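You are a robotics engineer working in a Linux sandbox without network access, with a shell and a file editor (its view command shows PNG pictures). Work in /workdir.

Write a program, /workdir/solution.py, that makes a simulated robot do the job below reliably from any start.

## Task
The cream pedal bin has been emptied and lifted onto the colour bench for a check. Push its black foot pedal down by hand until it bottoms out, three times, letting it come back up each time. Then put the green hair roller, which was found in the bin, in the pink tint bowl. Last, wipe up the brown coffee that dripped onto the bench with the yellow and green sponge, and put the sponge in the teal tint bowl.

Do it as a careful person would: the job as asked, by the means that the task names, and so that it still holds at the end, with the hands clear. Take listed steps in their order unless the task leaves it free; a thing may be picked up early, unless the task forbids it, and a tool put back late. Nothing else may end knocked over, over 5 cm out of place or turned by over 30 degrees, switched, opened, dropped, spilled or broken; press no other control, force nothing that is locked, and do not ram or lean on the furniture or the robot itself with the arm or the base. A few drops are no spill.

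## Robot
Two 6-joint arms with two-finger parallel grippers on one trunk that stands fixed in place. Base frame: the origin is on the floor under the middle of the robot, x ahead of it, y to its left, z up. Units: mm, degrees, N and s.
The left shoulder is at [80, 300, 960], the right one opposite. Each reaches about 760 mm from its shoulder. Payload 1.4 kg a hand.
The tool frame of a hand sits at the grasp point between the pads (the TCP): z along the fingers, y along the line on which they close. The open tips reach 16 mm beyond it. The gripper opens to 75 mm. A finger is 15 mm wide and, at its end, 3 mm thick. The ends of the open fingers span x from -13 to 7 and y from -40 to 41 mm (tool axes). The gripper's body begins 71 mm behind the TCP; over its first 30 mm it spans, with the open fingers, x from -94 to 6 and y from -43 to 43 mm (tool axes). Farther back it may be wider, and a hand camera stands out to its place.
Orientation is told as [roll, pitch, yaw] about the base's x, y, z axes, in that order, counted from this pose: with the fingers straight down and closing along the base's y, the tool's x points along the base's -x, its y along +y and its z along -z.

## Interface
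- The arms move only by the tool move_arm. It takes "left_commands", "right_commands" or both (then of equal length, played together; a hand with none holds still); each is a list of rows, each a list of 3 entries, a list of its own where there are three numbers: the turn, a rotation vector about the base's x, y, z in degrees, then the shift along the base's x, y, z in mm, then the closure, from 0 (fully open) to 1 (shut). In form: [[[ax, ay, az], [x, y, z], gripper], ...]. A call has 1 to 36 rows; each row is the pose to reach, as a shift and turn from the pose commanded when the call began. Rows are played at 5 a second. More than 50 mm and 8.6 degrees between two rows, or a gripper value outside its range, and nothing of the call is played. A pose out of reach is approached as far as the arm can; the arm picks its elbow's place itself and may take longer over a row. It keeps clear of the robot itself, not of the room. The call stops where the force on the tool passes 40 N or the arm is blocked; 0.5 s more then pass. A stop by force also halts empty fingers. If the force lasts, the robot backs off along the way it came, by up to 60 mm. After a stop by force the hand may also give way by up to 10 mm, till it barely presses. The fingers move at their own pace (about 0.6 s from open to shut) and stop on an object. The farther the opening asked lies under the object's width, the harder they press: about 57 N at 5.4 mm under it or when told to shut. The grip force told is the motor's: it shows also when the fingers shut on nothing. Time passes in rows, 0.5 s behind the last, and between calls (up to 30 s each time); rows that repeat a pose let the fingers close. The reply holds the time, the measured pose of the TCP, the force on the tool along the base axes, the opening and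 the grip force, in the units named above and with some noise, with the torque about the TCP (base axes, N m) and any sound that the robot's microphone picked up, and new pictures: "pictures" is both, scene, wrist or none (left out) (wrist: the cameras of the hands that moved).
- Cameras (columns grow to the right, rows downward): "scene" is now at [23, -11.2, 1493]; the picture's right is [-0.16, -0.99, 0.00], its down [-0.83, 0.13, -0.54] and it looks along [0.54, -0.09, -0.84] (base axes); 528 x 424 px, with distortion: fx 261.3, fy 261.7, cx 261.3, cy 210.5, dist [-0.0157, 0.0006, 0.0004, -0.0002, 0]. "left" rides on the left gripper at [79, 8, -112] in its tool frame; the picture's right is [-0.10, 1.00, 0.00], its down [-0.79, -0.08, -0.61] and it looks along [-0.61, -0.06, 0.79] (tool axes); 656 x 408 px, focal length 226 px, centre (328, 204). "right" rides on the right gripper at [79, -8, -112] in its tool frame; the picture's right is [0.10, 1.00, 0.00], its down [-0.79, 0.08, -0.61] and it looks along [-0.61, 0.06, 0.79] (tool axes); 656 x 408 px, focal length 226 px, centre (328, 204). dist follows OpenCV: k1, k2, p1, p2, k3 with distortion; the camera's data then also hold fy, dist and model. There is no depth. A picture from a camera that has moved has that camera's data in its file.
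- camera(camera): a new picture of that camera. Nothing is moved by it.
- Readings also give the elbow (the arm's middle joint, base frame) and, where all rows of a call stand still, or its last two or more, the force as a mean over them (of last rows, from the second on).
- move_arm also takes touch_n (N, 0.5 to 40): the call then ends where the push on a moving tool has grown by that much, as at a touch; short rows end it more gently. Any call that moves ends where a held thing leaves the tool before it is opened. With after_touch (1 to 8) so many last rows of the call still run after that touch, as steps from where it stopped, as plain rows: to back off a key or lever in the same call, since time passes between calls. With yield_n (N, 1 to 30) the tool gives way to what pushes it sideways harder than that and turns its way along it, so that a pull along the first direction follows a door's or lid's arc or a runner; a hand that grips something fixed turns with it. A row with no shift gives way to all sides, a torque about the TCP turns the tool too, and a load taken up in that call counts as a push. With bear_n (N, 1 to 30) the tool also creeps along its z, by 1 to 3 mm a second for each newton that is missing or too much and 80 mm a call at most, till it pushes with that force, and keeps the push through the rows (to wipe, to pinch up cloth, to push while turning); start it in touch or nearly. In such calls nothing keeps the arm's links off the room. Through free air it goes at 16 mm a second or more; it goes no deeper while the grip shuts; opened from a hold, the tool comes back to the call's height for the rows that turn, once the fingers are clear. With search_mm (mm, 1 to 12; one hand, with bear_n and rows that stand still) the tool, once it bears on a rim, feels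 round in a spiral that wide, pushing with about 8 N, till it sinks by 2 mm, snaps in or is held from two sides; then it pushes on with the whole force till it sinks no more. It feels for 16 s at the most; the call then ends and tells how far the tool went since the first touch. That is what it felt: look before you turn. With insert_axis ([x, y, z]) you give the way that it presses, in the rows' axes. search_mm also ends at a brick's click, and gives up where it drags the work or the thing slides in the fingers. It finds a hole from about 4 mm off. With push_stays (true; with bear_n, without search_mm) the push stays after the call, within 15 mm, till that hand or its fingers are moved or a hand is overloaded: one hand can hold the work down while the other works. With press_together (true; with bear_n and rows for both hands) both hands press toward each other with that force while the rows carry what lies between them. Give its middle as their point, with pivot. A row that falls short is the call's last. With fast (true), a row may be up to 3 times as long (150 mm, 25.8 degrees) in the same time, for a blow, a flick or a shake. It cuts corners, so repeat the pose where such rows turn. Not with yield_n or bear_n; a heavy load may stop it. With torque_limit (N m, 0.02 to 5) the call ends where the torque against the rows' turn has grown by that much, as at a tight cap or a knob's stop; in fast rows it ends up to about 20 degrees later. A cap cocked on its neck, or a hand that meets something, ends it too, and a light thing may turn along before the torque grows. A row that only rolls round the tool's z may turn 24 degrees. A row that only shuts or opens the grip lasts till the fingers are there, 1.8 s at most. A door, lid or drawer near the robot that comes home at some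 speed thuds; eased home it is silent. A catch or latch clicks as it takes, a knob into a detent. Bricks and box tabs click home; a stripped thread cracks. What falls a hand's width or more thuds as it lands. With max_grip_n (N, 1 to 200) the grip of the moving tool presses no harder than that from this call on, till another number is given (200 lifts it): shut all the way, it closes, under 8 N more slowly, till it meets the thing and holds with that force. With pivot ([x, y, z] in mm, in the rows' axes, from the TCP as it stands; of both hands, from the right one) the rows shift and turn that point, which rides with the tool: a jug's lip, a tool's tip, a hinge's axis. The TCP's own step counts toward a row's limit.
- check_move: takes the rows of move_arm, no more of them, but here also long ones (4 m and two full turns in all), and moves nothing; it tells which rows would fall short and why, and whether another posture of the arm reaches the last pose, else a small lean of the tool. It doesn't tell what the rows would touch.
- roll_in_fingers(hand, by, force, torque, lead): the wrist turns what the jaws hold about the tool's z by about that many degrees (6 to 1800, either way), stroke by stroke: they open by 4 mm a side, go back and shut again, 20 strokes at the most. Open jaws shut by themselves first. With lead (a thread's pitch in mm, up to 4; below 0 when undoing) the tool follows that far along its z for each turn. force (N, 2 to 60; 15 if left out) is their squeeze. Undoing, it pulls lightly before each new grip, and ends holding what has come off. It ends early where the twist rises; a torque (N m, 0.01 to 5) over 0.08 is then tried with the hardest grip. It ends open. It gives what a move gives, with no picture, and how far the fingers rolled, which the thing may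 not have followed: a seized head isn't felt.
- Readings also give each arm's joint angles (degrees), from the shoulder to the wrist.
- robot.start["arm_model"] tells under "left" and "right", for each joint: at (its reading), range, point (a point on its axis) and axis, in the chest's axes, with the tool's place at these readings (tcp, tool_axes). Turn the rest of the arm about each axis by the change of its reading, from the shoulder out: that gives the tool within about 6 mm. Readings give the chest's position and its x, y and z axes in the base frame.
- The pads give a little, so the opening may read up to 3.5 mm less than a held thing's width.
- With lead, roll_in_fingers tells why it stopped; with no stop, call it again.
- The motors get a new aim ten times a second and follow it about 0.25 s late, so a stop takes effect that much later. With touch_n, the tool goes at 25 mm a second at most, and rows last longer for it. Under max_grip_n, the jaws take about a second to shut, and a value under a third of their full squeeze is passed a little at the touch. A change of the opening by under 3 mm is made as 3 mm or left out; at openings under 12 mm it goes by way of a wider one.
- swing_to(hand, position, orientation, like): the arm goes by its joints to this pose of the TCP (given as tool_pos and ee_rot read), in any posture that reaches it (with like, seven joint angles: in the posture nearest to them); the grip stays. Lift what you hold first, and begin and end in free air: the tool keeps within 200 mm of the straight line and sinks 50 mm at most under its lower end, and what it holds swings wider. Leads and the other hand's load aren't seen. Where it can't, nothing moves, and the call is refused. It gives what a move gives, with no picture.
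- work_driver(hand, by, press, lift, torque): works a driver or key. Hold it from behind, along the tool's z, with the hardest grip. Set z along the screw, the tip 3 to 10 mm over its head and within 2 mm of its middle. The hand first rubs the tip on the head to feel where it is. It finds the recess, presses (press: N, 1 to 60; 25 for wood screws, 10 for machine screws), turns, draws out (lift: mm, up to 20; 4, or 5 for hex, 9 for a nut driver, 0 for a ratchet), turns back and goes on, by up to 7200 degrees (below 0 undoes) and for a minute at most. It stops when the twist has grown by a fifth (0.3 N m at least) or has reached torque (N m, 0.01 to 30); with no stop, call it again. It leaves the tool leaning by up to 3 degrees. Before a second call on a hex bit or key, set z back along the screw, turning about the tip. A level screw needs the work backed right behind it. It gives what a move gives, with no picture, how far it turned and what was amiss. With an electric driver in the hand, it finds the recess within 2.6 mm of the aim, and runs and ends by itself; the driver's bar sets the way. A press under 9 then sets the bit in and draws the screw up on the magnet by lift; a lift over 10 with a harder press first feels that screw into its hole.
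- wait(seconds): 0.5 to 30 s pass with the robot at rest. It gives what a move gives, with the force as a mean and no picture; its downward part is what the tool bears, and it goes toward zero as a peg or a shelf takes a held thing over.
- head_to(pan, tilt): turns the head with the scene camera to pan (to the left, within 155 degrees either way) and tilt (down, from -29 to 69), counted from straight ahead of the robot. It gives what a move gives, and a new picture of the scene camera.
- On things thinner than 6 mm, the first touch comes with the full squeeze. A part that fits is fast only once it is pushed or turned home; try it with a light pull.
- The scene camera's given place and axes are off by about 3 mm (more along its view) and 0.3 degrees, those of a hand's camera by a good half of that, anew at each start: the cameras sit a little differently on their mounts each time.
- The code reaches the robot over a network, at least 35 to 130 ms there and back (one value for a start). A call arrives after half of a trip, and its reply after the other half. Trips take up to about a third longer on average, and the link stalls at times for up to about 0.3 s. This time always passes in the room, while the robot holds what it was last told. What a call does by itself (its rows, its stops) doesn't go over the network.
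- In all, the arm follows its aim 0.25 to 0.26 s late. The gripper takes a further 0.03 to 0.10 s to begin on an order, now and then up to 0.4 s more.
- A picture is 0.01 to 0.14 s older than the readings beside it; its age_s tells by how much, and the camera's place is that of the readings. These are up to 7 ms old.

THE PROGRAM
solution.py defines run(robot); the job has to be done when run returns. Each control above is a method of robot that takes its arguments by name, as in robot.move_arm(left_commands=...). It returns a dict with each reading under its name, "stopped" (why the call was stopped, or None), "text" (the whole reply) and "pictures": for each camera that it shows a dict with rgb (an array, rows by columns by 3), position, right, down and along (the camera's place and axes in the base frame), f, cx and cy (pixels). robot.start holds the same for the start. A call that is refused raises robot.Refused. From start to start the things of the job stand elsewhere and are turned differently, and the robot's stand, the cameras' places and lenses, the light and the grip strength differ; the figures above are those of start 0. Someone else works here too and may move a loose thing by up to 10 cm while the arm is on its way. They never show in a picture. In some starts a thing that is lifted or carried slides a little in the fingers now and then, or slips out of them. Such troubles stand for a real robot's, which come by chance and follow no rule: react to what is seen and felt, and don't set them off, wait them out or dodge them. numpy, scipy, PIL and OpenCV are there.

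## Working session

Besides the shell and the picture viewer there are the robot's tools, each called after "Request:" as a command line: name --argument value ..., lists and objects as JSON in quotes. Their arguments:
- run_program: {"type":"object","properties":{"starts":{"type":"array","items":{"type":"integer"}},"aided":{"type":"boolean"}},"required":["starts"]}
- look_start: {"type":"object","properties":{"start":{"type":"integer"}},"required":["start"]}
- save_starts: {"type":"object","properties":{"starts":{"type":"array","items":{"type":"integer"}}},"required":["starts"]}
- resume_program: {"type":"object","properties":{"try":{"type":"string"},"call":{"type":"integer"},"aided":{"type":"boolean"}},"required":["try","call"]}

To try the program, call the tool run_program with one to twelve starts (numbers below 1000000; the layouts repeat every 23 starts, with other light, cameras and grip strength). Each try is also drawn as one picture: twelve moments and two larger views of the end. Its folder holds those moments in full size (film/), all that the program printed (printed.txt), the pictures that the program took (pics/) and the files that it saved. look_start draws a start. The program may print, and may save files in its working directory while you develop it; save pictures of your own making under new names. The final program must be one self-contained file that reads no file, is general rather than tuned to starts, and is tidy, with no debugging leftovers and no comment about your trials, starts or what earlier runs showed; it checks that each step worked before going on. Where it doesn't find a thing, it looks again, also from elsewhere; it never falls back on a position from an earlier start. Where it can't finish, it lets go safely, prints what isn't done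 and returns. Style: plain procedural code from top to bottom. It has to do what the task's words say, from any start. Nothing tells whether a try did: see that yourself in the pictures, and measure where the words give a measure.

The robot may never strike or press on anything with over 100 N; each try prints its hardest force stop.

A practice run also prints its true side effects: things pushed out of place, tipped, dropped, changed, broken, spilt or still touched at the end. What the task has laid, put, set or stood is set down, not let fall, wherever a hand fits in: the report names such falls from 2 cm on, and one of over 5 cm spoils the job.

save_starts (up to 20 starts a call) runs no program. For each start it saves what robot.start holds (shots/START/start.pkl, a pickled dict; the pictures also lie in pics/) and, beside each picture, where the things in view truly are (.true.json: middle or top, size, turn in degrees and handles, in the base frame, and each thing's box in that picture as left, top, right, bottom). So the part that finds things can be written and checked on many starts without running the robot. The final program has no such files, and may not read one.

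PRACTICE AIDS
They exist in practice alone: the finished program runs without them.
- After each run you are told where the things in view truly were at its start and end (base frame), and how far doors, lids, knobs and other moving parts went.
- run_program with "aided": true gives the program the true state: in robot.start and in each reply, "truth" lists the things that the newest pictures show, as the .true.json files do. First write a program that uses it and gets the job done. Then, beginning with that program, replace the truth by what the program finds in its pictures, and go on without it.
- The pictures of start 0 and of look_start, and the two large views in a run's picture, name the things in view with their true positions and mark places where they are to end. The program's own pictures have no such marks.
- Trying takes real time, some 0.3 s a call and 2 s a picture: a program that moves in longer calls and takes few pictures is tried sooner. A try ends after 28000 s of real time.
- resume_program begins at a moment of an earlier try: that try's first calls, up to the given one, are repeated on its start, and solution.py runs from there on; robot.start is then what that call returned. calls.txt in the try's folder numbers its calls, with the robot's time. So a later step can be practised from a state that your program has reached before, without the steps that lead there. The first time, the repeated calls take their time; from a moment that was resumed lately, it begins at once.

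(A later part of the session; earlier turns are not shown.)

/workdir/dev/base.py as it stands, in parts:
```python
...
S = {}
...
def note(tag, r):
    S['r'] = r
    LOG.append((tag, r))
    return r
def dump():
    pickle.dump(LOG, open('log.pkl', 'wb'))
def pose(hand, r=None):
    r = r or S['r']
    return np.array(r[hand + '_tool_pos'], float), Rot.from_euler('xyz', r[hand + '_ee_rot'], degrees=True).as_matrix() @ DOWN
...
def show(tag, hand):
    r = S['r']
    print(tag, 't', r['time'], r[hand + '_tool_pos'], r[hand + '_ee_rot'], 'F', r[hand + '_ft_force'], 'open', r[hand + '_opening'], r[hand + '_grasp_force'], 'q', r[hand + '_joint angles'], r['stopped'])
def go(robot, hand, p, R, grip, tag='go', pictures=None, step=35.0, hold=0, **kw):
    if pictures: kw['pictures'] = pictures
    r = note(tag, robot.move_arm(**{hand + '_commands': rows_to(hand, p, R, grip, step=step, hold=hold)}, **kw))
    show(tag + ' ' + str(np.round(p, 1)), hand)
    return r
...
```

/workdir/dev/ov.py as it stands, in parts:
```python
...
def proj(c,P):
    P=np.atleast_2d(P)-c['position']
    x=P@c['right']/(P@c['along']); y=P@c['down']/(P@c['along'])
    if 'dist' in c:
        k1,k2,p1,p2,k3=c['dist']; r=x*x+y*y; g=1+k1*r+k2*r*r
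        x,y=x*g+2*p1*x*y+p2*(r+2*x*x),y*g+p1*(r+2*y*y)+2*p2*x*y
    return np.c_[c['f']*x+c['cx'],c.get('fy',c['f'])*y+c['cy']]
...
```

View /workdir/dev/z.png

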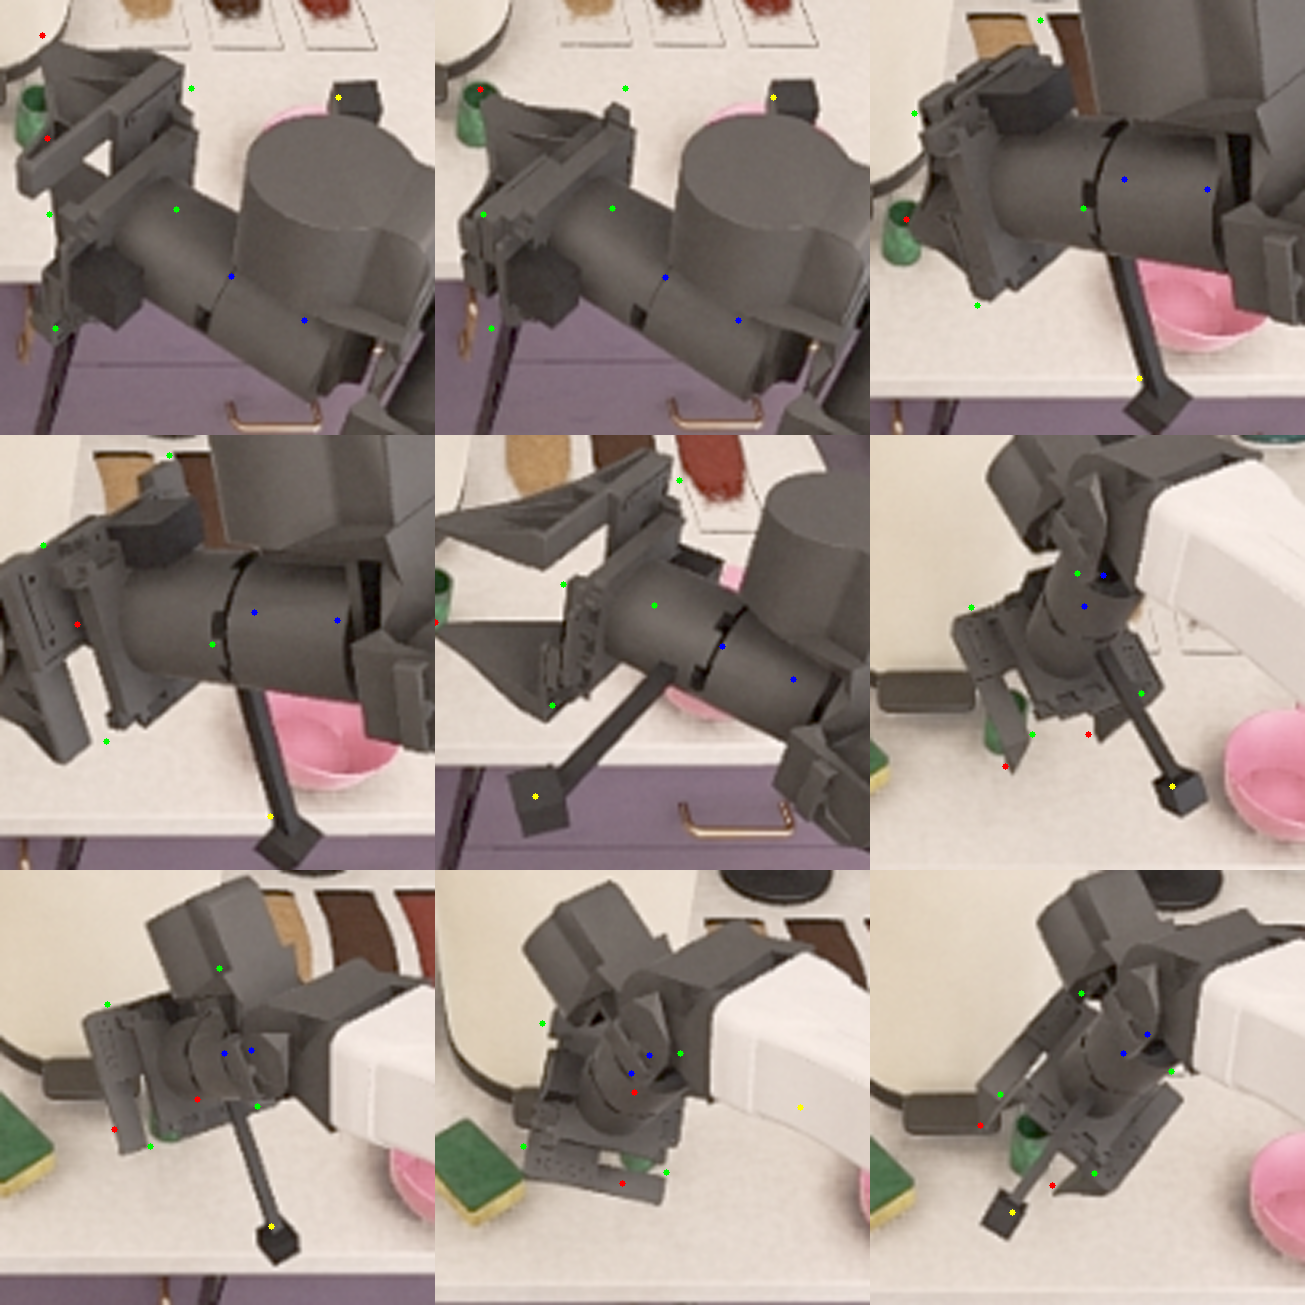

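```bash
cd /workdir; cat > dev/ov2.py <<'E'
from ov import *
L=pickle.load(open('runs/003_start0/log.pkl','rb'))
T=L[0][1]['truth']
def circ(c,r,z,n=40):
    a=np.linspace(0,2*np.pi,n); return np.c_[c[0]+r*np.cos(a),c[1]+r*np.sin(a),np.full(n,z)]
def curves(T):
    out=[]
    for t in T:
        c=np.array(t['centre'])
        if t['name']=='sponge':
            q=np.array(t['corners']+t['corners'][:1]); q[:,2]=892; out.append(q); q=q.copy(); q[:,2]=860; out.append(q)
        if t['name']=='hair roller': out+= [circ(c,17.5,860),circ(c,17.5,915)]
        if t['name']=='tint bowl':
            a=np.radians(t['yaw']); out.append(circ(c[:2]-18*np.array([np.cos(a),np.sin(a)]),66,916))
        if t['name']=='pedal':
            out.append(np.array([[-22,-40],[22,-40],[22,40],[-22,40],[-22,-40]])@np.eye(2,3)+[c[0],c[1],904])
            out+=[circ(c+[150,0,0],125,860),circ(c+[150,0,0],125,885),circ(c+[150,0,0],125,1205)]
    return out
def draw(c,T,K=1):
    im=cv2.resize(c['rgb'][:,:,::-1].copy(),None,fx=K,fy=K,interpolation=cv2.INTER_CUBIC)
    for q in curves(T):
        if ((q-c['position'])@c['along']).min()<10: continue
        cv2.polylines(im,[(((proj(c,q)+.5)*K-.5)*16).astype(np.int32)],False,(0,255,255),1,cv2.LINE_AA,4)
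    return im
if __name__=='__main__':
    ims=[draw(r['pictures']['right'],T) for tag,r in L if tag=='go' and r['pictures']]
    c=L[5][1]['pictures']['scene']
    s=draw(c,T,2.5)[200:608,330:986]
    cv2.imwrite('dev/z.png',np.vstack([np.hstack(ims[5:7]),np.hstack(ims[7:9]),np.hstack([ims[2],s])]))
E
python3 dev/ov2.py
```

```text
(no output)
```

View /workdir/dev/z.png

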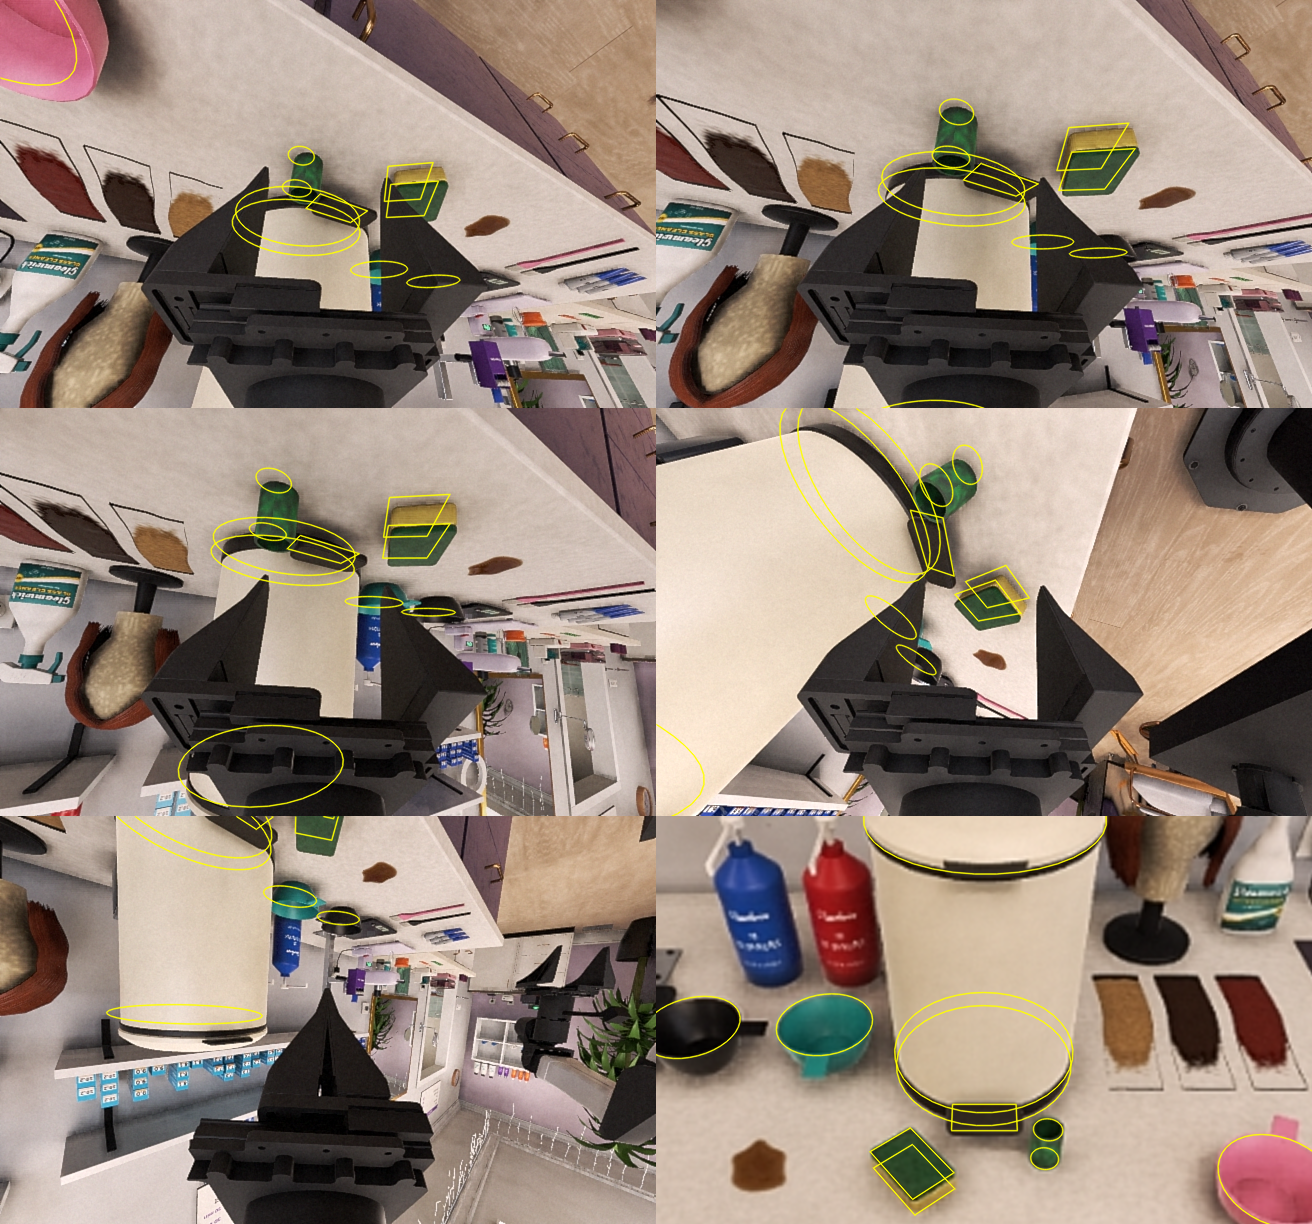

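```bash
cd /workdir; cat > dev/kin.py <<'E'
import numpy as np
from scipy.spatial.transform import Rotation as Rot
DOWN = np.diag([-1.0, 1.0, -1.0])
BENCH = 860.0
SIDE = {'left': 1.0, 'right': -1.0}
UPPER, FORE, WRIST = 264.0, 252.3, 74.0
FORE_BEND = 13.8
WRIST_POINT = np.array([-44.0, 0.0, -166.3])
def orient(az, tilt, roll=0.0):
    return Rot.from_euler('ZYZ', [az, -tilt, roll], degrees=True).as_matrix() @ DOWN
def posture(hand, p, R):
    """returns slack (mm of reach, deg), wrist, motor axis, j5 point, elbow, q"""
    base = np.array([60.0, 300.0 * SIDE[hand], 960.0])
    W = p + R @ WRIST_POINT
    az = np.arctan2(W[1] - base[1], W[0] - base[0])
    out = np.array([np.cos(az), np.sin(az), 0.0]); across = np.array([-out[1], out[0], 0.0]); up = np.array([0, 0, 1.0])
    z = R[:, 2]
    q6 = np.degrees(np.arcsin(np.clip(z @ across, -1, 1)))
    tilt = np.arctan2(z @ out, -z[2])
    link = np.sin(tilt) * out - np.cos(tilt) * up
    motor = np.cos(tilt) * out + np.sin(tilt) * up
    q7 = np.degrees(np.arctan2(-R[:, 1] @ motor, -R[:, 0] @ motor))
    J5 = W - WRIST * link
    sh = base + 20 * out
    r, h = (J5 - sh) @ out, J5[2] - sh[2]
    d = np.hypot(r, h)
    a = np.arccos(np.clip((UPPER**2 + d * d - FORE**2) / (2 * UPPER * d), -1, 1))
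    e = np.arctan2(h, r) + a
    elbow = sh + UPPER * (np.cos(e) * out + np.sin(e) * up)
    f = J5 - elbow
    fe = np.degrees(np.arctan2(f[2], f @ out))
    q2 = 90 - np.degrees(e)
    q4 = np.degrees(e) - fe + FORE_BEND
    q5 = 180 - np.degrees(tilt) - q2 - q4
    return dict(reach=UPPER + FORE - d, q=[np.degrees(az), q2, q4, q5, q6, q7], W=W, motor=motor, J5=J5, elbow=elbow)
E
python3 - <<'E'
import sys,pickle; sys.path.insert(0,'dev')
from base import pose
from kin import *
L=pickle.load(open('runs/003_start0/log.pkl','rb'))
for tag,r in L[:5]+L[10::2]:
    for h in ('right',) if len(r['pictures'])!=3 else ('left','right'):
        p,R=pose(h,r); o=posture(h,p,R)
        print(np.round(o['q'],1),np.array(r[h+'_joint angles'])[[0,1,3,4,5,6]],np.round(o['elbow']-r[h+'_elbow']),round(o['reach']))
E
```

```text
[-0.2 26.7 93.4 59.9  0.3 -0.3] [ 0.3 26.7 93.3 60.  90.3 -0.3] [-0.  0. -0.] 120
[ -0.2   7.9 118.4  53.4  -0.2   0.2] [ -0.2   7.9 118.4  53.4  90.2  -0.3] [ 0. -0. -0.] 200
[ -0.3   7.9 118.4  53.4  -0.2   0.3] [ -0.3   7.9 118.4  53.4  90.2  -0.3] [ 0. -0. -0.] 200
[ -0.3   7.9 118.4  53.4  -0.2   0.3] [ -0.3   7.9 118.4  53.4  90.2  -0.3] [ 0. -0. -0.] 200
[ 0.00e+00 -1.80e+00  1.04e+02  7.81e+01 -2.00e-01  1.00e-01] [ 0.000e+00 -1.800e+00  1.039e+02  7.820e+01  9.020e+01 -1.000e-01] [-0.  0.  0.] 152
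[-60.2  10.1  88.6  80.7  -0.2   0.6] [-60.2  10.1  88.5  80.7  90.2  -0.7] [-0. -0. -0.] 106
[-0.1 -7.  94.6 72.9  0.4 -0.5] [-0.1 -7.  94.5 73.  89.5  0.4] [-0.  0.  0.] 123
[ 51.5 -33.7 134.5  -0.8  -6.3  89. ] [ 51.5 -33.7 134.4  -0.7  96.3 -88.9] [ 0. -0. -0.] 261
[ 39.8 -17.1  98.8  38.6   4.5   2.5] [ 39.8 -17.1  98.7  38.7  85.5  -2.5] [-0.  0.  0.] 136
[ 0.  -7.8 95.6 71.3  0.5  0. ] [ 0.1 -7.8 95.5 71.4 89.6  0. ] [-0. -0. -0.] 126
[28.5 24.9 69.3 66.1 -1.3 -3.3] [28.5 24.9 69.3 66.1 91.3  3.3] [ 0. -0. -0.] 59
[28.  27.3 73.4 49.4 -1.3 -2.4] [28.  27.3 73.3 49.5 91.3  2.4] [-0.  0. -1.] 68
[33.2 10.8 98.1 26.9 -5.8 -5.7] [33.2 10.8 97.9 27.1 95.8  5.8] [-0.  0.  0.] 133
[38.1 20.5 79.7 50.  -6.7 48.7] [ 38.   20.4  79.7  50.   96.6 -48.7] [0. 0. 0.] 83
[ 27.3  18.4  84.3  48.2  -1.  -62. ] [27.3 18.4 84.2 48.2 91.  62. ] [-0.  0. -0.] 94
```

```bash
cd /workdir; cat >> dev/kin.py <<'E'

def hand_balls(hand, opening):
    """spheres (x,y,z,r) in tool frame"""
    b = []
    for s in (-1, 1):
        for z, back, thick in ((14, -9, 4), (4, -15, 7), (-10, -26, 12), (-25, -42, 17), (-42, -62, 22), (-58, -84, 25)):
            r = thick / 2
            for x in np.linspace(back + r, 7 - r, int(np.ceil((7 - back) / 14)) + 1):
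                b.append([x, s * (opening / 2 + r), z, r + 1])
    for x in np.linspace(-80, -8, 4):
        for y in (-30, 0, 30):
            b.append([x, y, -85, 19])
    for z in (-115, -140, -166, -190):
        b.append([-44, 0, z, 33])
    for x in (0, 20, 40, 60):
        b.append([x, 4 * SIDE[hand], -120, 9])
    b.append([84, 8 * SIDE[hand], -118, 17])
    return np.array(b, float)
def arm_balls(hand, p, R, opening):
    o = posture(hand, p, R)
    h = hand_balls(hand, opening)
    c = [p + h[:, :3] @ R.T]
    c.append([o['W'] + k * o['motor'] for k in (50, 75)])
    c.append([o['J5'] + k * (o['elbow'] - o['J5']) for k in (0, .2, .4, .6)])
    c.append([o['J5'] + 40 * o['motor']])
    return np.vstack(c), np.r_[h[:, 3], 35, 35, 40, 38, 38, 38, 36]
E
cat > dev/ov3.py <<'E'
from ov import *
import kin
L=pickle.load(open('runs/003_start0/log.pkl','rb'))
ims=[]
for tag,r in L:
    if tag=='go' and r['pictures']:
        c=r['pictures']['scene']; p,R=pose('right',r)
        m=proj(c,p+R@[-30,0,-130])[0].astype(int)
        K=2.5; h=86
        im=cv2.resize(np.clip(255*(c['rgb'][m[1]-h:m[1]+h,m[0]-h:m[0]+h,::-1]/255.)**0.6,0,255).astype(np.uint8),None,fx=K,fy=K,interpolation=cv2.INTER_CUBIC)
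        C,rad=kin.arm_balls('right',p,R,r['right_opening'])
        mk=np.zeros(im.shape[:2],np.uint8)
        for P,q in zip(C,rad):
            u=proj(c,P)[0]; cv2.circle(mk,tuple(((u-m+h+0.5)*K).astype(int).tolist()),int(q*c['f']/((P-c['position'])@c['along'])*K),255,-1)
        cv2.drawContours(im,cv2.findContours(mk,cv2.RETR_LIST,1)[0],-1,(0,255,0),1)
        ims.append(im)
cv2.imwrite('dev/z.png',np.vstack([np.hstack([ims[i] for i in (0,2,4)]),np.hstack([ims[i] for i in (5,7,9)])]))
E
python3 dev/ov3.py
```

```text
(no output)
```

View /workdir/dev/z.png

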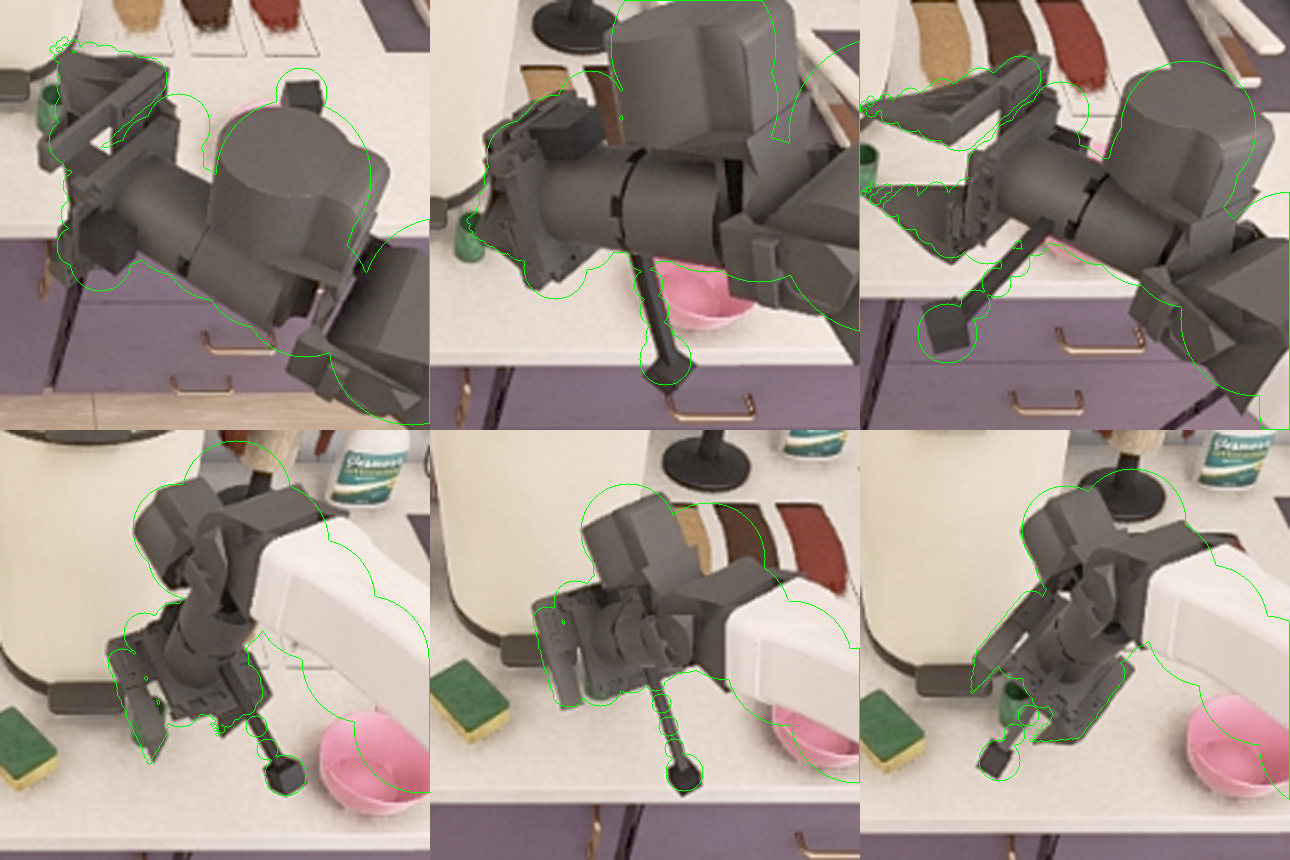

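```bash
cd /workdir; cat > dev/lay.py <<'E'
import json,os,numpy as np
from kin import *
def layout(T):
    W={}
    for t in T:
        c=np.array(t['centre'],float)
        if t['name']=='pedal': W['pedal']=np.array([t['pivot'][0]-245,t['pivot'][1],904.])
        if t['name']=='hair roller': W['roller']=c
        if t['name']=='sponge':
            q=np.array(t['corners'])[:,:2]; e=max((q[1]-q[0],q[2]-q[1]),key=np.linalg.norm)
            W['sponge']=c; W['syaw']=np.degrees(np.arctan2(e[1],e[0]))
    for t in T:
        if t['name']=='tint bowl':
            c=np.array(t['centre'],float); a=np.radians(t['yaw']); c[:2]-=18*np.array([np.cos(a),np.sin(a)])
            d=c[1]-W['pedal'][1]
            k='pink' if d<0 else 'teal' if d<310 else 'black'
            W[k]=c; W[k+'_yaw']=t['yaw']
    return W
def load(s): return layout(json.load(open(f'/workdir/shots/{s}/pics/000_scene.true.json'))['things'])
SS=[s for s in range(23) if s not in(4,8)]
def cyl(C,c,r,top):
    a=np.hypot(C[:,0]-c[0],C[:,1]-c[1])-r; b=C[:,2]-top
    return np.hypot(np.maximum(a,0),np.maximum(b,0))+np.minimum(np.maximum(a,b),0)
def box(C,c,yaw,hx,hy,top):
    t=np.radians(yaw); d=C[:,:2]-c[:2]
    q=np.c_[abs(d@[np.cos(t),np.sin(t)])-hx,abs(d@[-np.sin(t),np.cos(t)])-hy,C[:,2]-top]
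    return np.linalg.norm(np.maximum(q,0),axis=1)+np.minimum(q.max(1),0)
def clear(W,C,r,skip=()):
    d={'bench':C[:,2]-860,'bin':cyl(C,W['pedal']+[150,0,0],125,1230),'pedal':box(C,W['pedal'],0,24,40,904),
       'roller':cyl(C,W['roller'],19,915),'sponge':box(C,W['sponge'],W['syaw'],45,30,892)}
    for k in('pink','teal','black'):
        if k in W: d[k]=cyl(C,W[k],70,916)
    return {k:(v-r).min() for k,v in d.items() if k not in skip}
def ok(h,p,R,m=8):
    o=posture(h,p,R); q=o['q']
    return o['reach']>m and abs(q[3])<84 and abs(q[4])<75 and abs(q[5])<112
E
cd dev; python3 - <<'E'
from lay import *
for s in SS:
    W=load(s); out=[]
    for h in('right','left'):
        best=None
        az0=np.degrees(np.arctan2(W['pedal'][1]-300*SIDE[h],W['pedal'][0]-60))
        for az in az0+np.array([-30,-15,0,15]):
          for tilt in(25,30,35,40,45,50):
            for roll in(-90,-60,-30,0,30,60,90):
                R=orient(az,tilt,roll); m=1e9
                for z in(940,878):
                    p=np.r_[W['pedal'][:2]-[5,0],z]-16*R[:,2]
                    if not ok(h,p,R,15): m=-1e9;break
                    C,r=arm_balls(h,p,R,0); far=np.linalg.norm(C-p,axis=1)>35
                    c=clear(W,C[far],r[far],('pedal',)); k=min(c,key=c.get)
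                    if c[k]<m: m,kk=c[k],k
                sc=min(m,28)-0.2*tilt-0.01*abs(roll)
                if m>-1e8 and(best is None or sc>best[0]): best=(round(sc),round(m),kk,round(az-az0),tilt,roll)
        out.append(best)
    print(s,out)
E
```

```text
0 [(20, 35, 'roller', 0, 35, 60), (21, 29, 'bin', -15, 30, -90)]
1 [(22, 28, 'bin', 0, 25, 90), (21, 27, 'bin', -15, 30, -90)]
2 [(22, 28, 'bin', 0, 25, 90), (22, 28, 'bin', 0, 25, -90)]
3 [(22, 28, 'sponge', 0, 25, 90), (20, 28, 'bin', 15, 35, 90)]
5 [(17, 23, 'bin', -30, 25, 90), (11, 21, 'sponge', -30, 45, -60)]
6 [(20, 32, 'bin', -15, 35, -90), (21, 29, 'bin', 15, 30, -60)]
7 [(16, 24, 'bin', 0, 35, -90), (9, 18, 'sponge', -30, 40, -60)]
9 [(21, 30, 'bin', 15, 30, 90), (21, 32, 'sponge', 0, 30, -90)]
10 [(20, 29, 'sponge', 15, 35, 60), (14, 21, 'sponge', -15, 35, -90)]
11 [(19, 28, 'bin', 0, 45, 30), (18, 27, 'sponge', 15, 40, -60)]
12 [(22, 28, 'bin', 0, 25, 90), (22, 28, 'bin', 15, 25, -90)]
13 [(22, 28, 'bin', 0, 25, 90), (22, 28, 'bin', 0, 25, -90)]
14 [(20, 30, 'roller', -15, 35, 60), (19, 27, 'roller', -15, 40, -60)]
15 [(22, 28, 'bin', 0, 25, 90), (21, 36, 'bin', 0, 30, -90)]
16 [(13, 20, 'sponge', -15, 30, 60), (16, 25, 'roller', 0, 45, -30)]
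17 [(21, 35, 'bin', 15, 30, 90), (20, 30, 'sponge', 15, 35, 90)]
18 [(13, 22, 'roller', -30, 40, -60), (19, 25, 'bin', 15, 30, -60)]
19 [(10, 18, 'roller', -30, 35, 90), (20, 33, 'bin', 15, 35, 90)]
20 [(22, 28, 'bin', 0, 25, 90), (22, 28, 'bin', 0, 25, -90)]
21 [(22, 28, 'bin', 0, 25, 90), (21, 36, 'bin', 0, 30, -90)]
22 [(21, 36, 'bin', 0, 30, 90), (22, 28, 'bin', 0, 25, -90)]
```

```bash
cd /workdir; cat > dev/e2.py <<'E'
def tr(name):
    return [(t.get('now'), t['centre']) for t in S['r'].get('truth', []) if t['name'] == name]
def run(robot):
    note('start', robot.start)
    W = layout(robot.start['truth'])
    try:
        for hand, s in (('left', 1), ('right', -1)):
            p, R = pose(hand)
            go(robot, hand, p + [-30, 0, 110], R, 0)
            if hand == 'left': go(robot, hand, [200, s * 540, 1000], orient(s * 60, 0), 0)
        note('head', robot.head_to(pan=0, tilt=46))
        h = 'right'
        az0 = np.degrees(np.arctan2(W['pedal'][1] - 300 * SIDE[h], W['pedal'][0] - 60))
        R = orient(az0, 35, 60)
        tip = W['pedal'] - [5, 0, 0]
        p = tip - 16 * R[:, 2]
        go(robot, h, p + [-80, -40, 110], R, 1)
        go(robot, h, p + [0, 0, 40], R, 1)
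        go(robot, h, p + [0, 0, 25], R, 1, pictures='both')
        for k in range(16):
            r = note('step', robot.move_arm(right_commands=[[[0, 0, 0], [0, 0, -6], 1]] * 3, pictures='scene'))
            show('step', h); print('   ', tr('pedal'), tr('pedal bin lid'), tr('pedal bin'), [l for l in r['text'].split('\n') if 'sound' in l or 'hear' in l])
            if r['stopped']: print(r['text']); break
        go(robot, h, p + [0, 0, 25], R, 1, step=6, pictures='scene'); print(S['r']['text'], tr('pedal'), tr('pedal bin lid'))
        go(robot, h, p + [0, 0, 25], R, 1, pictures='scene'); print(tr('pedal'), tr('pedal bin lid'))
        r = note('touch', robot.move_arm(right_commands=[[[0, 0, 0], [0, 0, -4 * k], 1] for k in range(1, 28)], touch_n=30, pictures='both'))
        print(r['text'], tr('pedal'), tr('pedal bin lid'), tr('pedal bin'))
        r = note('wait', robot.wait(seconds=0.5)); show('wait', h)
        go(robot, h, p + [0, 0, 25], R, 1, step=6, pictures='scene'); print(S['r']['text'], tr('pedal'), tr('pedal bin lid'))
    finally:
        dump()
E
cat > dev/mk.sh <<'E'
cd /workdir; (cat dev/base.py dev/kin.py; grep -v '^from kin' dev/lay.py; cat dev/$1) > solution.py
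E
sh dev/mk.sh e2.py
```

```text
(no output)
```

Request:
run_program --starts '[0]' --aided true

```text
start 0: the program ran to its end; ended at 43 s after 28 calls; force stops 0; side effects: bin pedal is still touched; benchsponge was laid on the spill, not wiped over it; picture: runs/004_start0/film.png
truly, at the start (base frame, mm): pedal middle [575.0, -5.0, 899.0], turned to -0.0 degrees (shut 0.0, open 6.0); hair roller middle [545.0, -81.0, 887.0], turned 69.0 degrees; tint bowl middle [487.0, -342.0, 888.0], turned -24.0 degrees; sponge middle [514.0, 82.0, 876.0]; tint bowl middle [722.0, 216.0, 888.0], turned 179.0 degrees; tint brush middle [528.0, 530.0, 863.0], turned 0.0 degrees; tint brush middle [528.0, 600.0, 863.0], turned 0.0 degrees; tint bowl middle [735.0, 382.0, 888.0], turned -90.0 degrees; kitchen scale tare button middle [687.0, 505.0, 879.0], slid to -0.0 (shut 0.0, open 2.0); middle right top colour drawer middle [597.0, -418.0, 660.0], slid to 0.0 (shut 0.0, open 352.0); middle left colour door middle [438.0, 177.0, 458.0], turned to 0.0 degrees (shut 0.0, open 100.0)
truly, at the end (base frame, mm): pedal middle [576.0, -5.0, 871.0], turned to 6.5 degrees (shut 0.0, open 6.0); hair roller middle [545.0, -81.0, 887.0], turned 69.0 degrees; tint bowl middle [487.0, -342.0, 888.0], turned -24.0 degrees; sponge middle [514.0, 82.0, 876.0]; tint bowl middle [722.0, 216.0, 888.0], turned 179.0 degrees; pedal bin middle [725.0, -5.0, 1032.0], turned -90.0 degrees; hair tress middle [794.0, -222.0, 863.0], its own corners [[665.0, -179.0, 863.0], [663.0, -254.0, 864.0], [922.0, -259.0, 863.0], [924.0, -184.0, 863.0]], 100% lying open; hair tress middle [794.0, -322.0, 863.0], its own corners [[665.0, -279.0, 863.0], [663.0, -354.0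, 863.0], [923.0, -359.0, 863.0], [924.0, -284.0, 863.0]], 100% lying open; tint brush middle [528.0, 530.0, 863.0], turned 0.0 degrees; tint brush middle [528.0, 600.0, 863.0], turned 0.0 degrees; colour cream tube middle [546.0, 740.0, 869.0], turned -90.0 degrees; foil dispenser middle [1000.0, -20.0, 912.0], turned -90.0 degrees; tint bowl middle [735.0, 382.0, 888.0], turned -90.0 degrees; 30 vol developer bottle middle [943.0, 210.0, 966.0], turned -90.0 degrees
truly, parts that move: pedal turns from 0 (shut) to 6 (open) degrees: -0 at the start, -0 to 6.5 on the way, 6.5 at the end; kitchen scale tare button slides from 0 (shut) to 2 (open) mm: -0 at the start, -0 to -0 on the way, -0 at the end; middle right top colour drawer slides from 0 (shut) to 352 (open) mm: 0 at the start, 0 to 0 on the way, 0 at the end; middle left colour door turns from 0 (shut) to 100 (open) degrees: 0 at the start, 0 to 0 on the way, 0 at the end; pedal bin lid turns from 0 (shut) to 94 (open) degrees: -0 at the start, -0 to -0 on the way, -0 at the end; 30 vol developer pump slides from 0 (shut) to 13 (open) mm: -0 at the start, -0 to -0 on the way, -0 at the end
[33.9, 47.6, 0.0, 59.1, 34.8, 91.4, -57.8]
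right_elbow: [237.9, -179.9, 1137.9]
right joints allow a turn about the tool's z of: [180.0, -60.0]
chest position: [-0.0, -0.1, 960.1]
chest axes: [[1.0, 0.0, 0.0001], [0.0, 1.0, 0.0], [-0.0001, 0.0, 1.0]]
head pan, tilt: [0.0, 45.9] [(0.0, [575.0, -5.0, 899.0])] [(-0.0, [724.0, -5.0, 1223.0])]
go [562.   -9.6 942.1] t 33.2 [562.9, -7.6, 924.2] [-30.3, -17.2, 94.5] F [3.1, 1.2, 4.9] open 0.0 40.1 q [34.2, 47.0, 0.0, 57.7, 40.9, 91.7, -56.1] None
[(0.0, [575.0, -5.0, 899.0])] [(-0.0, [724.0, -5.0, 1223.0])]
time: 39.2
left_tool_pos: [197.8, 541.2, 1007.1]
left_ee_rot: [0.5, -1.5, 60.0]
left_ft_force: [-1.0, -2.1, -0.7]
left_moment: [0.06, 0.01, 0.06]
left_opening: 74.9
left_grasp_force: 0.1
left_joint angles: [-60.0, 9.8, 0.0, 87.6, 81.2, 90.5, 0.0]
left_elbow: [91.9, 356.0, 1219.9]
right_tool_pos: [563.4, -8.4, 890.4]
right_ee_rot: [-33.1, -15.3, 93.8]
right_ft_force: [-10.9, -4.2, 24.4]
right_moment: [-0.24, 0.18, 0.01]
right_opening: 0.0
right_grasp_force: 40.0
right_joint angles: [35.2, 47.0, 0.0, 66.7, 30.5, 95.5, -55.7]
right_elbow: [234.1, -177.2, 1140.3]
right joints allow a turn about the tool's z of: [180.0, -60.0]
chest position: [-0.4, -0.0, 960.0]
chest axes: [[1.0, 0.0, 0.0007], [0.0, 1.0, 0.0001], [-0.0007, -0.0001, 1.0]]
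head pan, tilt: [0.0, 45.9]
heard: click [(6.5, [576.0, -5.0, 871.0])] [] [(None, [725.0, -5.0, 1032.0])]
wait t 40.2 [563.4, -8.4, 890.4] [-33.1, -15.3, 93.7] F [-10.9, -3.6, 23.9] open 0.0 39.8 q [35.2, 47.0, 0.0, 66.7, 30.5, 95.5, -55.7] None
go [562.   -9.6 942.1] t 42.6 [563.0, -10.3, 893.8] [-30.2, -17.3, 95.1] F [-4.6, -3.5, 9.0] open 0.0 40.1 q [33.8, 47.2, 0.0, 64.4, 34.1, 90.9, -56.8] None
time: 42.6
left_tool_pos: [197.9, 541.3, 1007.2]
left_ee_rot: [0.5, -1.5, 60.0]
left_ft_force: [-0.9, -2.3, -0.8]
left_moment: [0.08, 0.03, 0.01]
left_opening: 74.9
left_grasp_force: 0.0
left_joint angles: [-60.0, 9.8, 0.0, 87.6, 81.2, 90.5, 0.0]
left_elbow: [91.9, 356.0, 1219.9]
right_tool_pos: [563.0, -10.3, 893.8]
right_ee_rot: [-30.2, -17.3, 95.1]
right_ft_force: [-4.6, -3.5, 9.0]
right_moment: [-0.07, -0.1, -0.14]
right_opening: 0.0
right_grasp_force: 40.1
right_joint angles: [33.8, 47.2, 0.0, 64.4, 34.1, 90.9, -56.8]
right_elbow: [236.9, -181.1, 1139.0]
right joints allow a turn about the tool's z of: [180.0, -60.0]
chest position: [0.1, 0.1, 960.0]
chest axes: [[1.0, 0.0, 0.0001], [0.0, 1.0, 0.0], [-0.0001, 0.0, 1.0]]
head pan, tilt: [0.0, 45.9] [(6.5, [576.0, -5.0, 871.0])] []
```

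```bash
cd /workdir; grep -v '^left_\|^right_\|^chest\|^right j' runs/004_start0/printed.txt | sed 's/q \[.*\] / /; s/open .*  / /' | cut -c1-170 | head -48
```

```text
go [366.7 299.6 994.8] t 1.4 [367.2, 299.1, 989.2] [0.3, 0.9, -0.5] F [-3.1, 0.5, -5.2]  None
go [ 200  540 1000] t 3.7 [198.0, 539.9, 1006.5] [0.5, -1.4, 60.0] F [-3.2, -4.9, -3.9]  None
go [ 276.6 -302.   994.6] t 5.1 [278.7, -300.6, 991.0] [-0.2, 0.3, 0.1] F [-0.6, -0.8, -2.9]  None
go [ 482.   -49.6 1027.1] t 9.7 [479.0, -53.8, 1032.5] [-31.2, -16.9, 94.2] F [-5.9, -3.9, -3.1]  None
go [562.   -9.6 957.1] t 11.0 [562.9, -3.9, 959.6] [-31.9, -17.3, 95.1] F [-11.1, -7.8, -4.1]  None
go [562.   -9.6 942.1] t 11.9 [561.3, -9.8, 937.5] [-30.6, -16.4, 94.6] F [-1.7, -1.3, 0.7]  None
step t 13.1 [561.6, -9.8, 933.2] [-30.6, -16.4, 94.6] F [2.9, 2.5, 0.4]  None
    [(-0.0, [575.0, -5.0, 899.0])] [(-0.0, [724.0, -5.0, 1223.0])] [(None, [725.0, -5.0, 1032.0])] []
step t 14.2 [562.3, -9.7, 927.1] [-30.8, -16.5, 94.6] F [2.6, 2.7, 1.0]  None
    [(-0.0, [575.0, -5.0, 899.0])] [(-0.0, [724.0, -5.0, 1223.0])] [(None, [725.0, -5.0, 1032.0])] []
step t 15.4 [563.1, -9.7, 927.0] [-31.6, -16.8, 94.8] F [5.4, 4.6, 3.3]  None
    [(0.0, [575.0, -5.0, 899.0])] [(-0.0, [724.0, -5.0, 1223.0])] [(None, [725.0, -5.0, 1032.0])] []
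step t 16.5 [563.8, -9.3, 926.6] [-32.2, -17.1, 94.9] F [3.7, 3.4, 3.6]  None
    [(0.0, [575.0, -5.0, 899.0])] [(-0.0, [724.0, -5.0, 1223.0])] [(None, [725.0, -5.0, 1032.0])] []
step t 17.7 [566.1, -8.4, 926.5] [-32.9, -17.3, 95.1] F [4.0, 3.8, 5.6]  None
    [(0.0, [575.0, -5.0, 899.0])] [(-0.0, [724.0, -5.0, 1223.0])] [(None, [725.0, -5.0, 1032.0])] []
step t 18.9 [567.0, -8.1, 925.8] [-33.6, -17.5, 95.2] F [2.8, 3.9, 6.0]  None
    [(0.0, [575.0, -5.0, 899.0])] [(-0.0, [724.0, -5.0, 1223.0])] [(None, [725.0, -5.0, 1032.0])] []
step t 20.0 [568.7, -7.4, 925.6] [-34.3, -17.7, 95.4] F [1.3, 2.3, 6.8]  None
    [(0.0, [575.0, -5.0, 899.0])] [(-0.0, [724.0, -5.0, 1223.0])] [(None, [725.0, -5.0, 1032.0])] []
step t 21.3 [570.4, -6.4, 925.5] [-35.1, -17.9, 95.6] F [-0.6, 0.7, 6.8]  None
    [(0.0, [575.0, -5.0, 899.0])] [(-0.0, [724.0, -5.0, 1223.0])] [(None, [725.0, -5.0, 1032.0])] []
step t 22.4 [572.6, -5.4, 925.0] [-36.0, -18.1, 95.8] F [1.2, 2.1, 8.6]  None
    [(0.0, [575.0, -5.0, 899.0])] [(-0.0, [724.0, -5.0, 1223.0])] [(None, [725.0, -5.0, 1032.0])] []
step t 23.6 [574.4, -4.7, 924.9] [-36.7, -18.3, 96.0] F [1.6, 1.6, 9.5]  None
    [(0.0, [575.0, -5.0, 899.0])] [(-0.0, [724.0, -5.0, 1223.0])] [(None, [725.0, -5.0, 1032.0])] []
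step t 24.8 [576.7, -3.2, 924.3] [-37.9, -18.4, 96.2] F [-1.3, 2.1, 10.6]  None
    [(0.0, [575.0, -5.0, 899.0])] [(-0.0, [724.0, -5.0, 1223.0])] [(None, [725.0, -5.0, 1032.0])] []
step t 25.9 [578.9, -2.2, 924.1] [-38.7, -18.6, 96.3] F [-1.3, 0.6, 10.6]  None
    [(0.0, [575.0, -5.0, 899.0])] [(-0.0, [724.0, -5.0, 1223.0])] [(None, [725.0, -5.0, 1032.0])] []
step t 27.1 [581.0, -1.1, 923.7] [-39.5, -18.8, 96.7] F [-2.2, 2.3, 11.7]  None
    [(0.0, [575.0, -5.0, 899.0])] [(-0.0, [724.0, -5.0, 1223.0])] [(None, [725.0, -5.0, 1032.0])] []
step t 28.3 [583.8, 0.3, 923.4] [-40.6, -19.1, 96.9] F [-1.8, 0.9, 12.2]  None
    [(0.0, [575.0, -5.0, 899.0])] [(-0.0, [724.0, -5.0, 1223.0])] [(None, [725.0, -5.0, 1032.0])] []
step t 29.5 [585.8, 1.5, 923.1] [-41.5, -19.4, 97.1] F [-3.0, -0.4, 12.4]  None
    [(0.0, [575.0, -5.0, 899.0])] [(-0.0, [724.0, -5.0, 1223.0])] [(None, [725.0, -5.0, 1032.0])] []
step t 30.7 [587.8, 2.4, 922.7] [-42.3, -19.5, 97.3] F [-5.2, -2.5, 12.7]  None
    [(0.0, [575.0, -5.0, 899.0])] [(-0.0, [724.0, -5.0, 1223.0])] [(None, [725.0, -5.0, 1032.0])] []
go [562.   -9.6 942.1] t 32.5 [579.1, -1.3, 923.1] [-34.4, -18.4, 96.9] F [-5.4, -3.2, 5.1]  None
time: 32.5
head pan, tilt: [0.0, 45.9] [(0.0, [575.0, -5.0, 899.0])] [(-0.0, [724.0, -5.0, 1223.0])]
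go [562.   -9.6 942.1] t 33.2 [562.9, -7.6, 924.2] [-30.3, -17.2, 94.5] F [3.1, 1.2, 4.9]  None
[(0.0, [575.0, -5.0, 899.0])] [(-0.0, [724.0, -5.0, 1223.0])]
time: 39.2
head pan, tilt: [0.0, 45.9]
heard: click [(6.5, [576.0, -5.0, 871.0])] [] [(None, [725.0, -5.0, 1032.0])]
wait t 40.2 [563.4, -8.4, 890.4] [-33.1, -15.3, 93.7] F [-10.9, -3.6, 23.9]  None
go [562.   -9.6 942.1] t 42.6 [563.0, -10.3, 893.8] [-30.2, -17.3, 95.1] F [-4.6, -3.5, 9.0]  None
```

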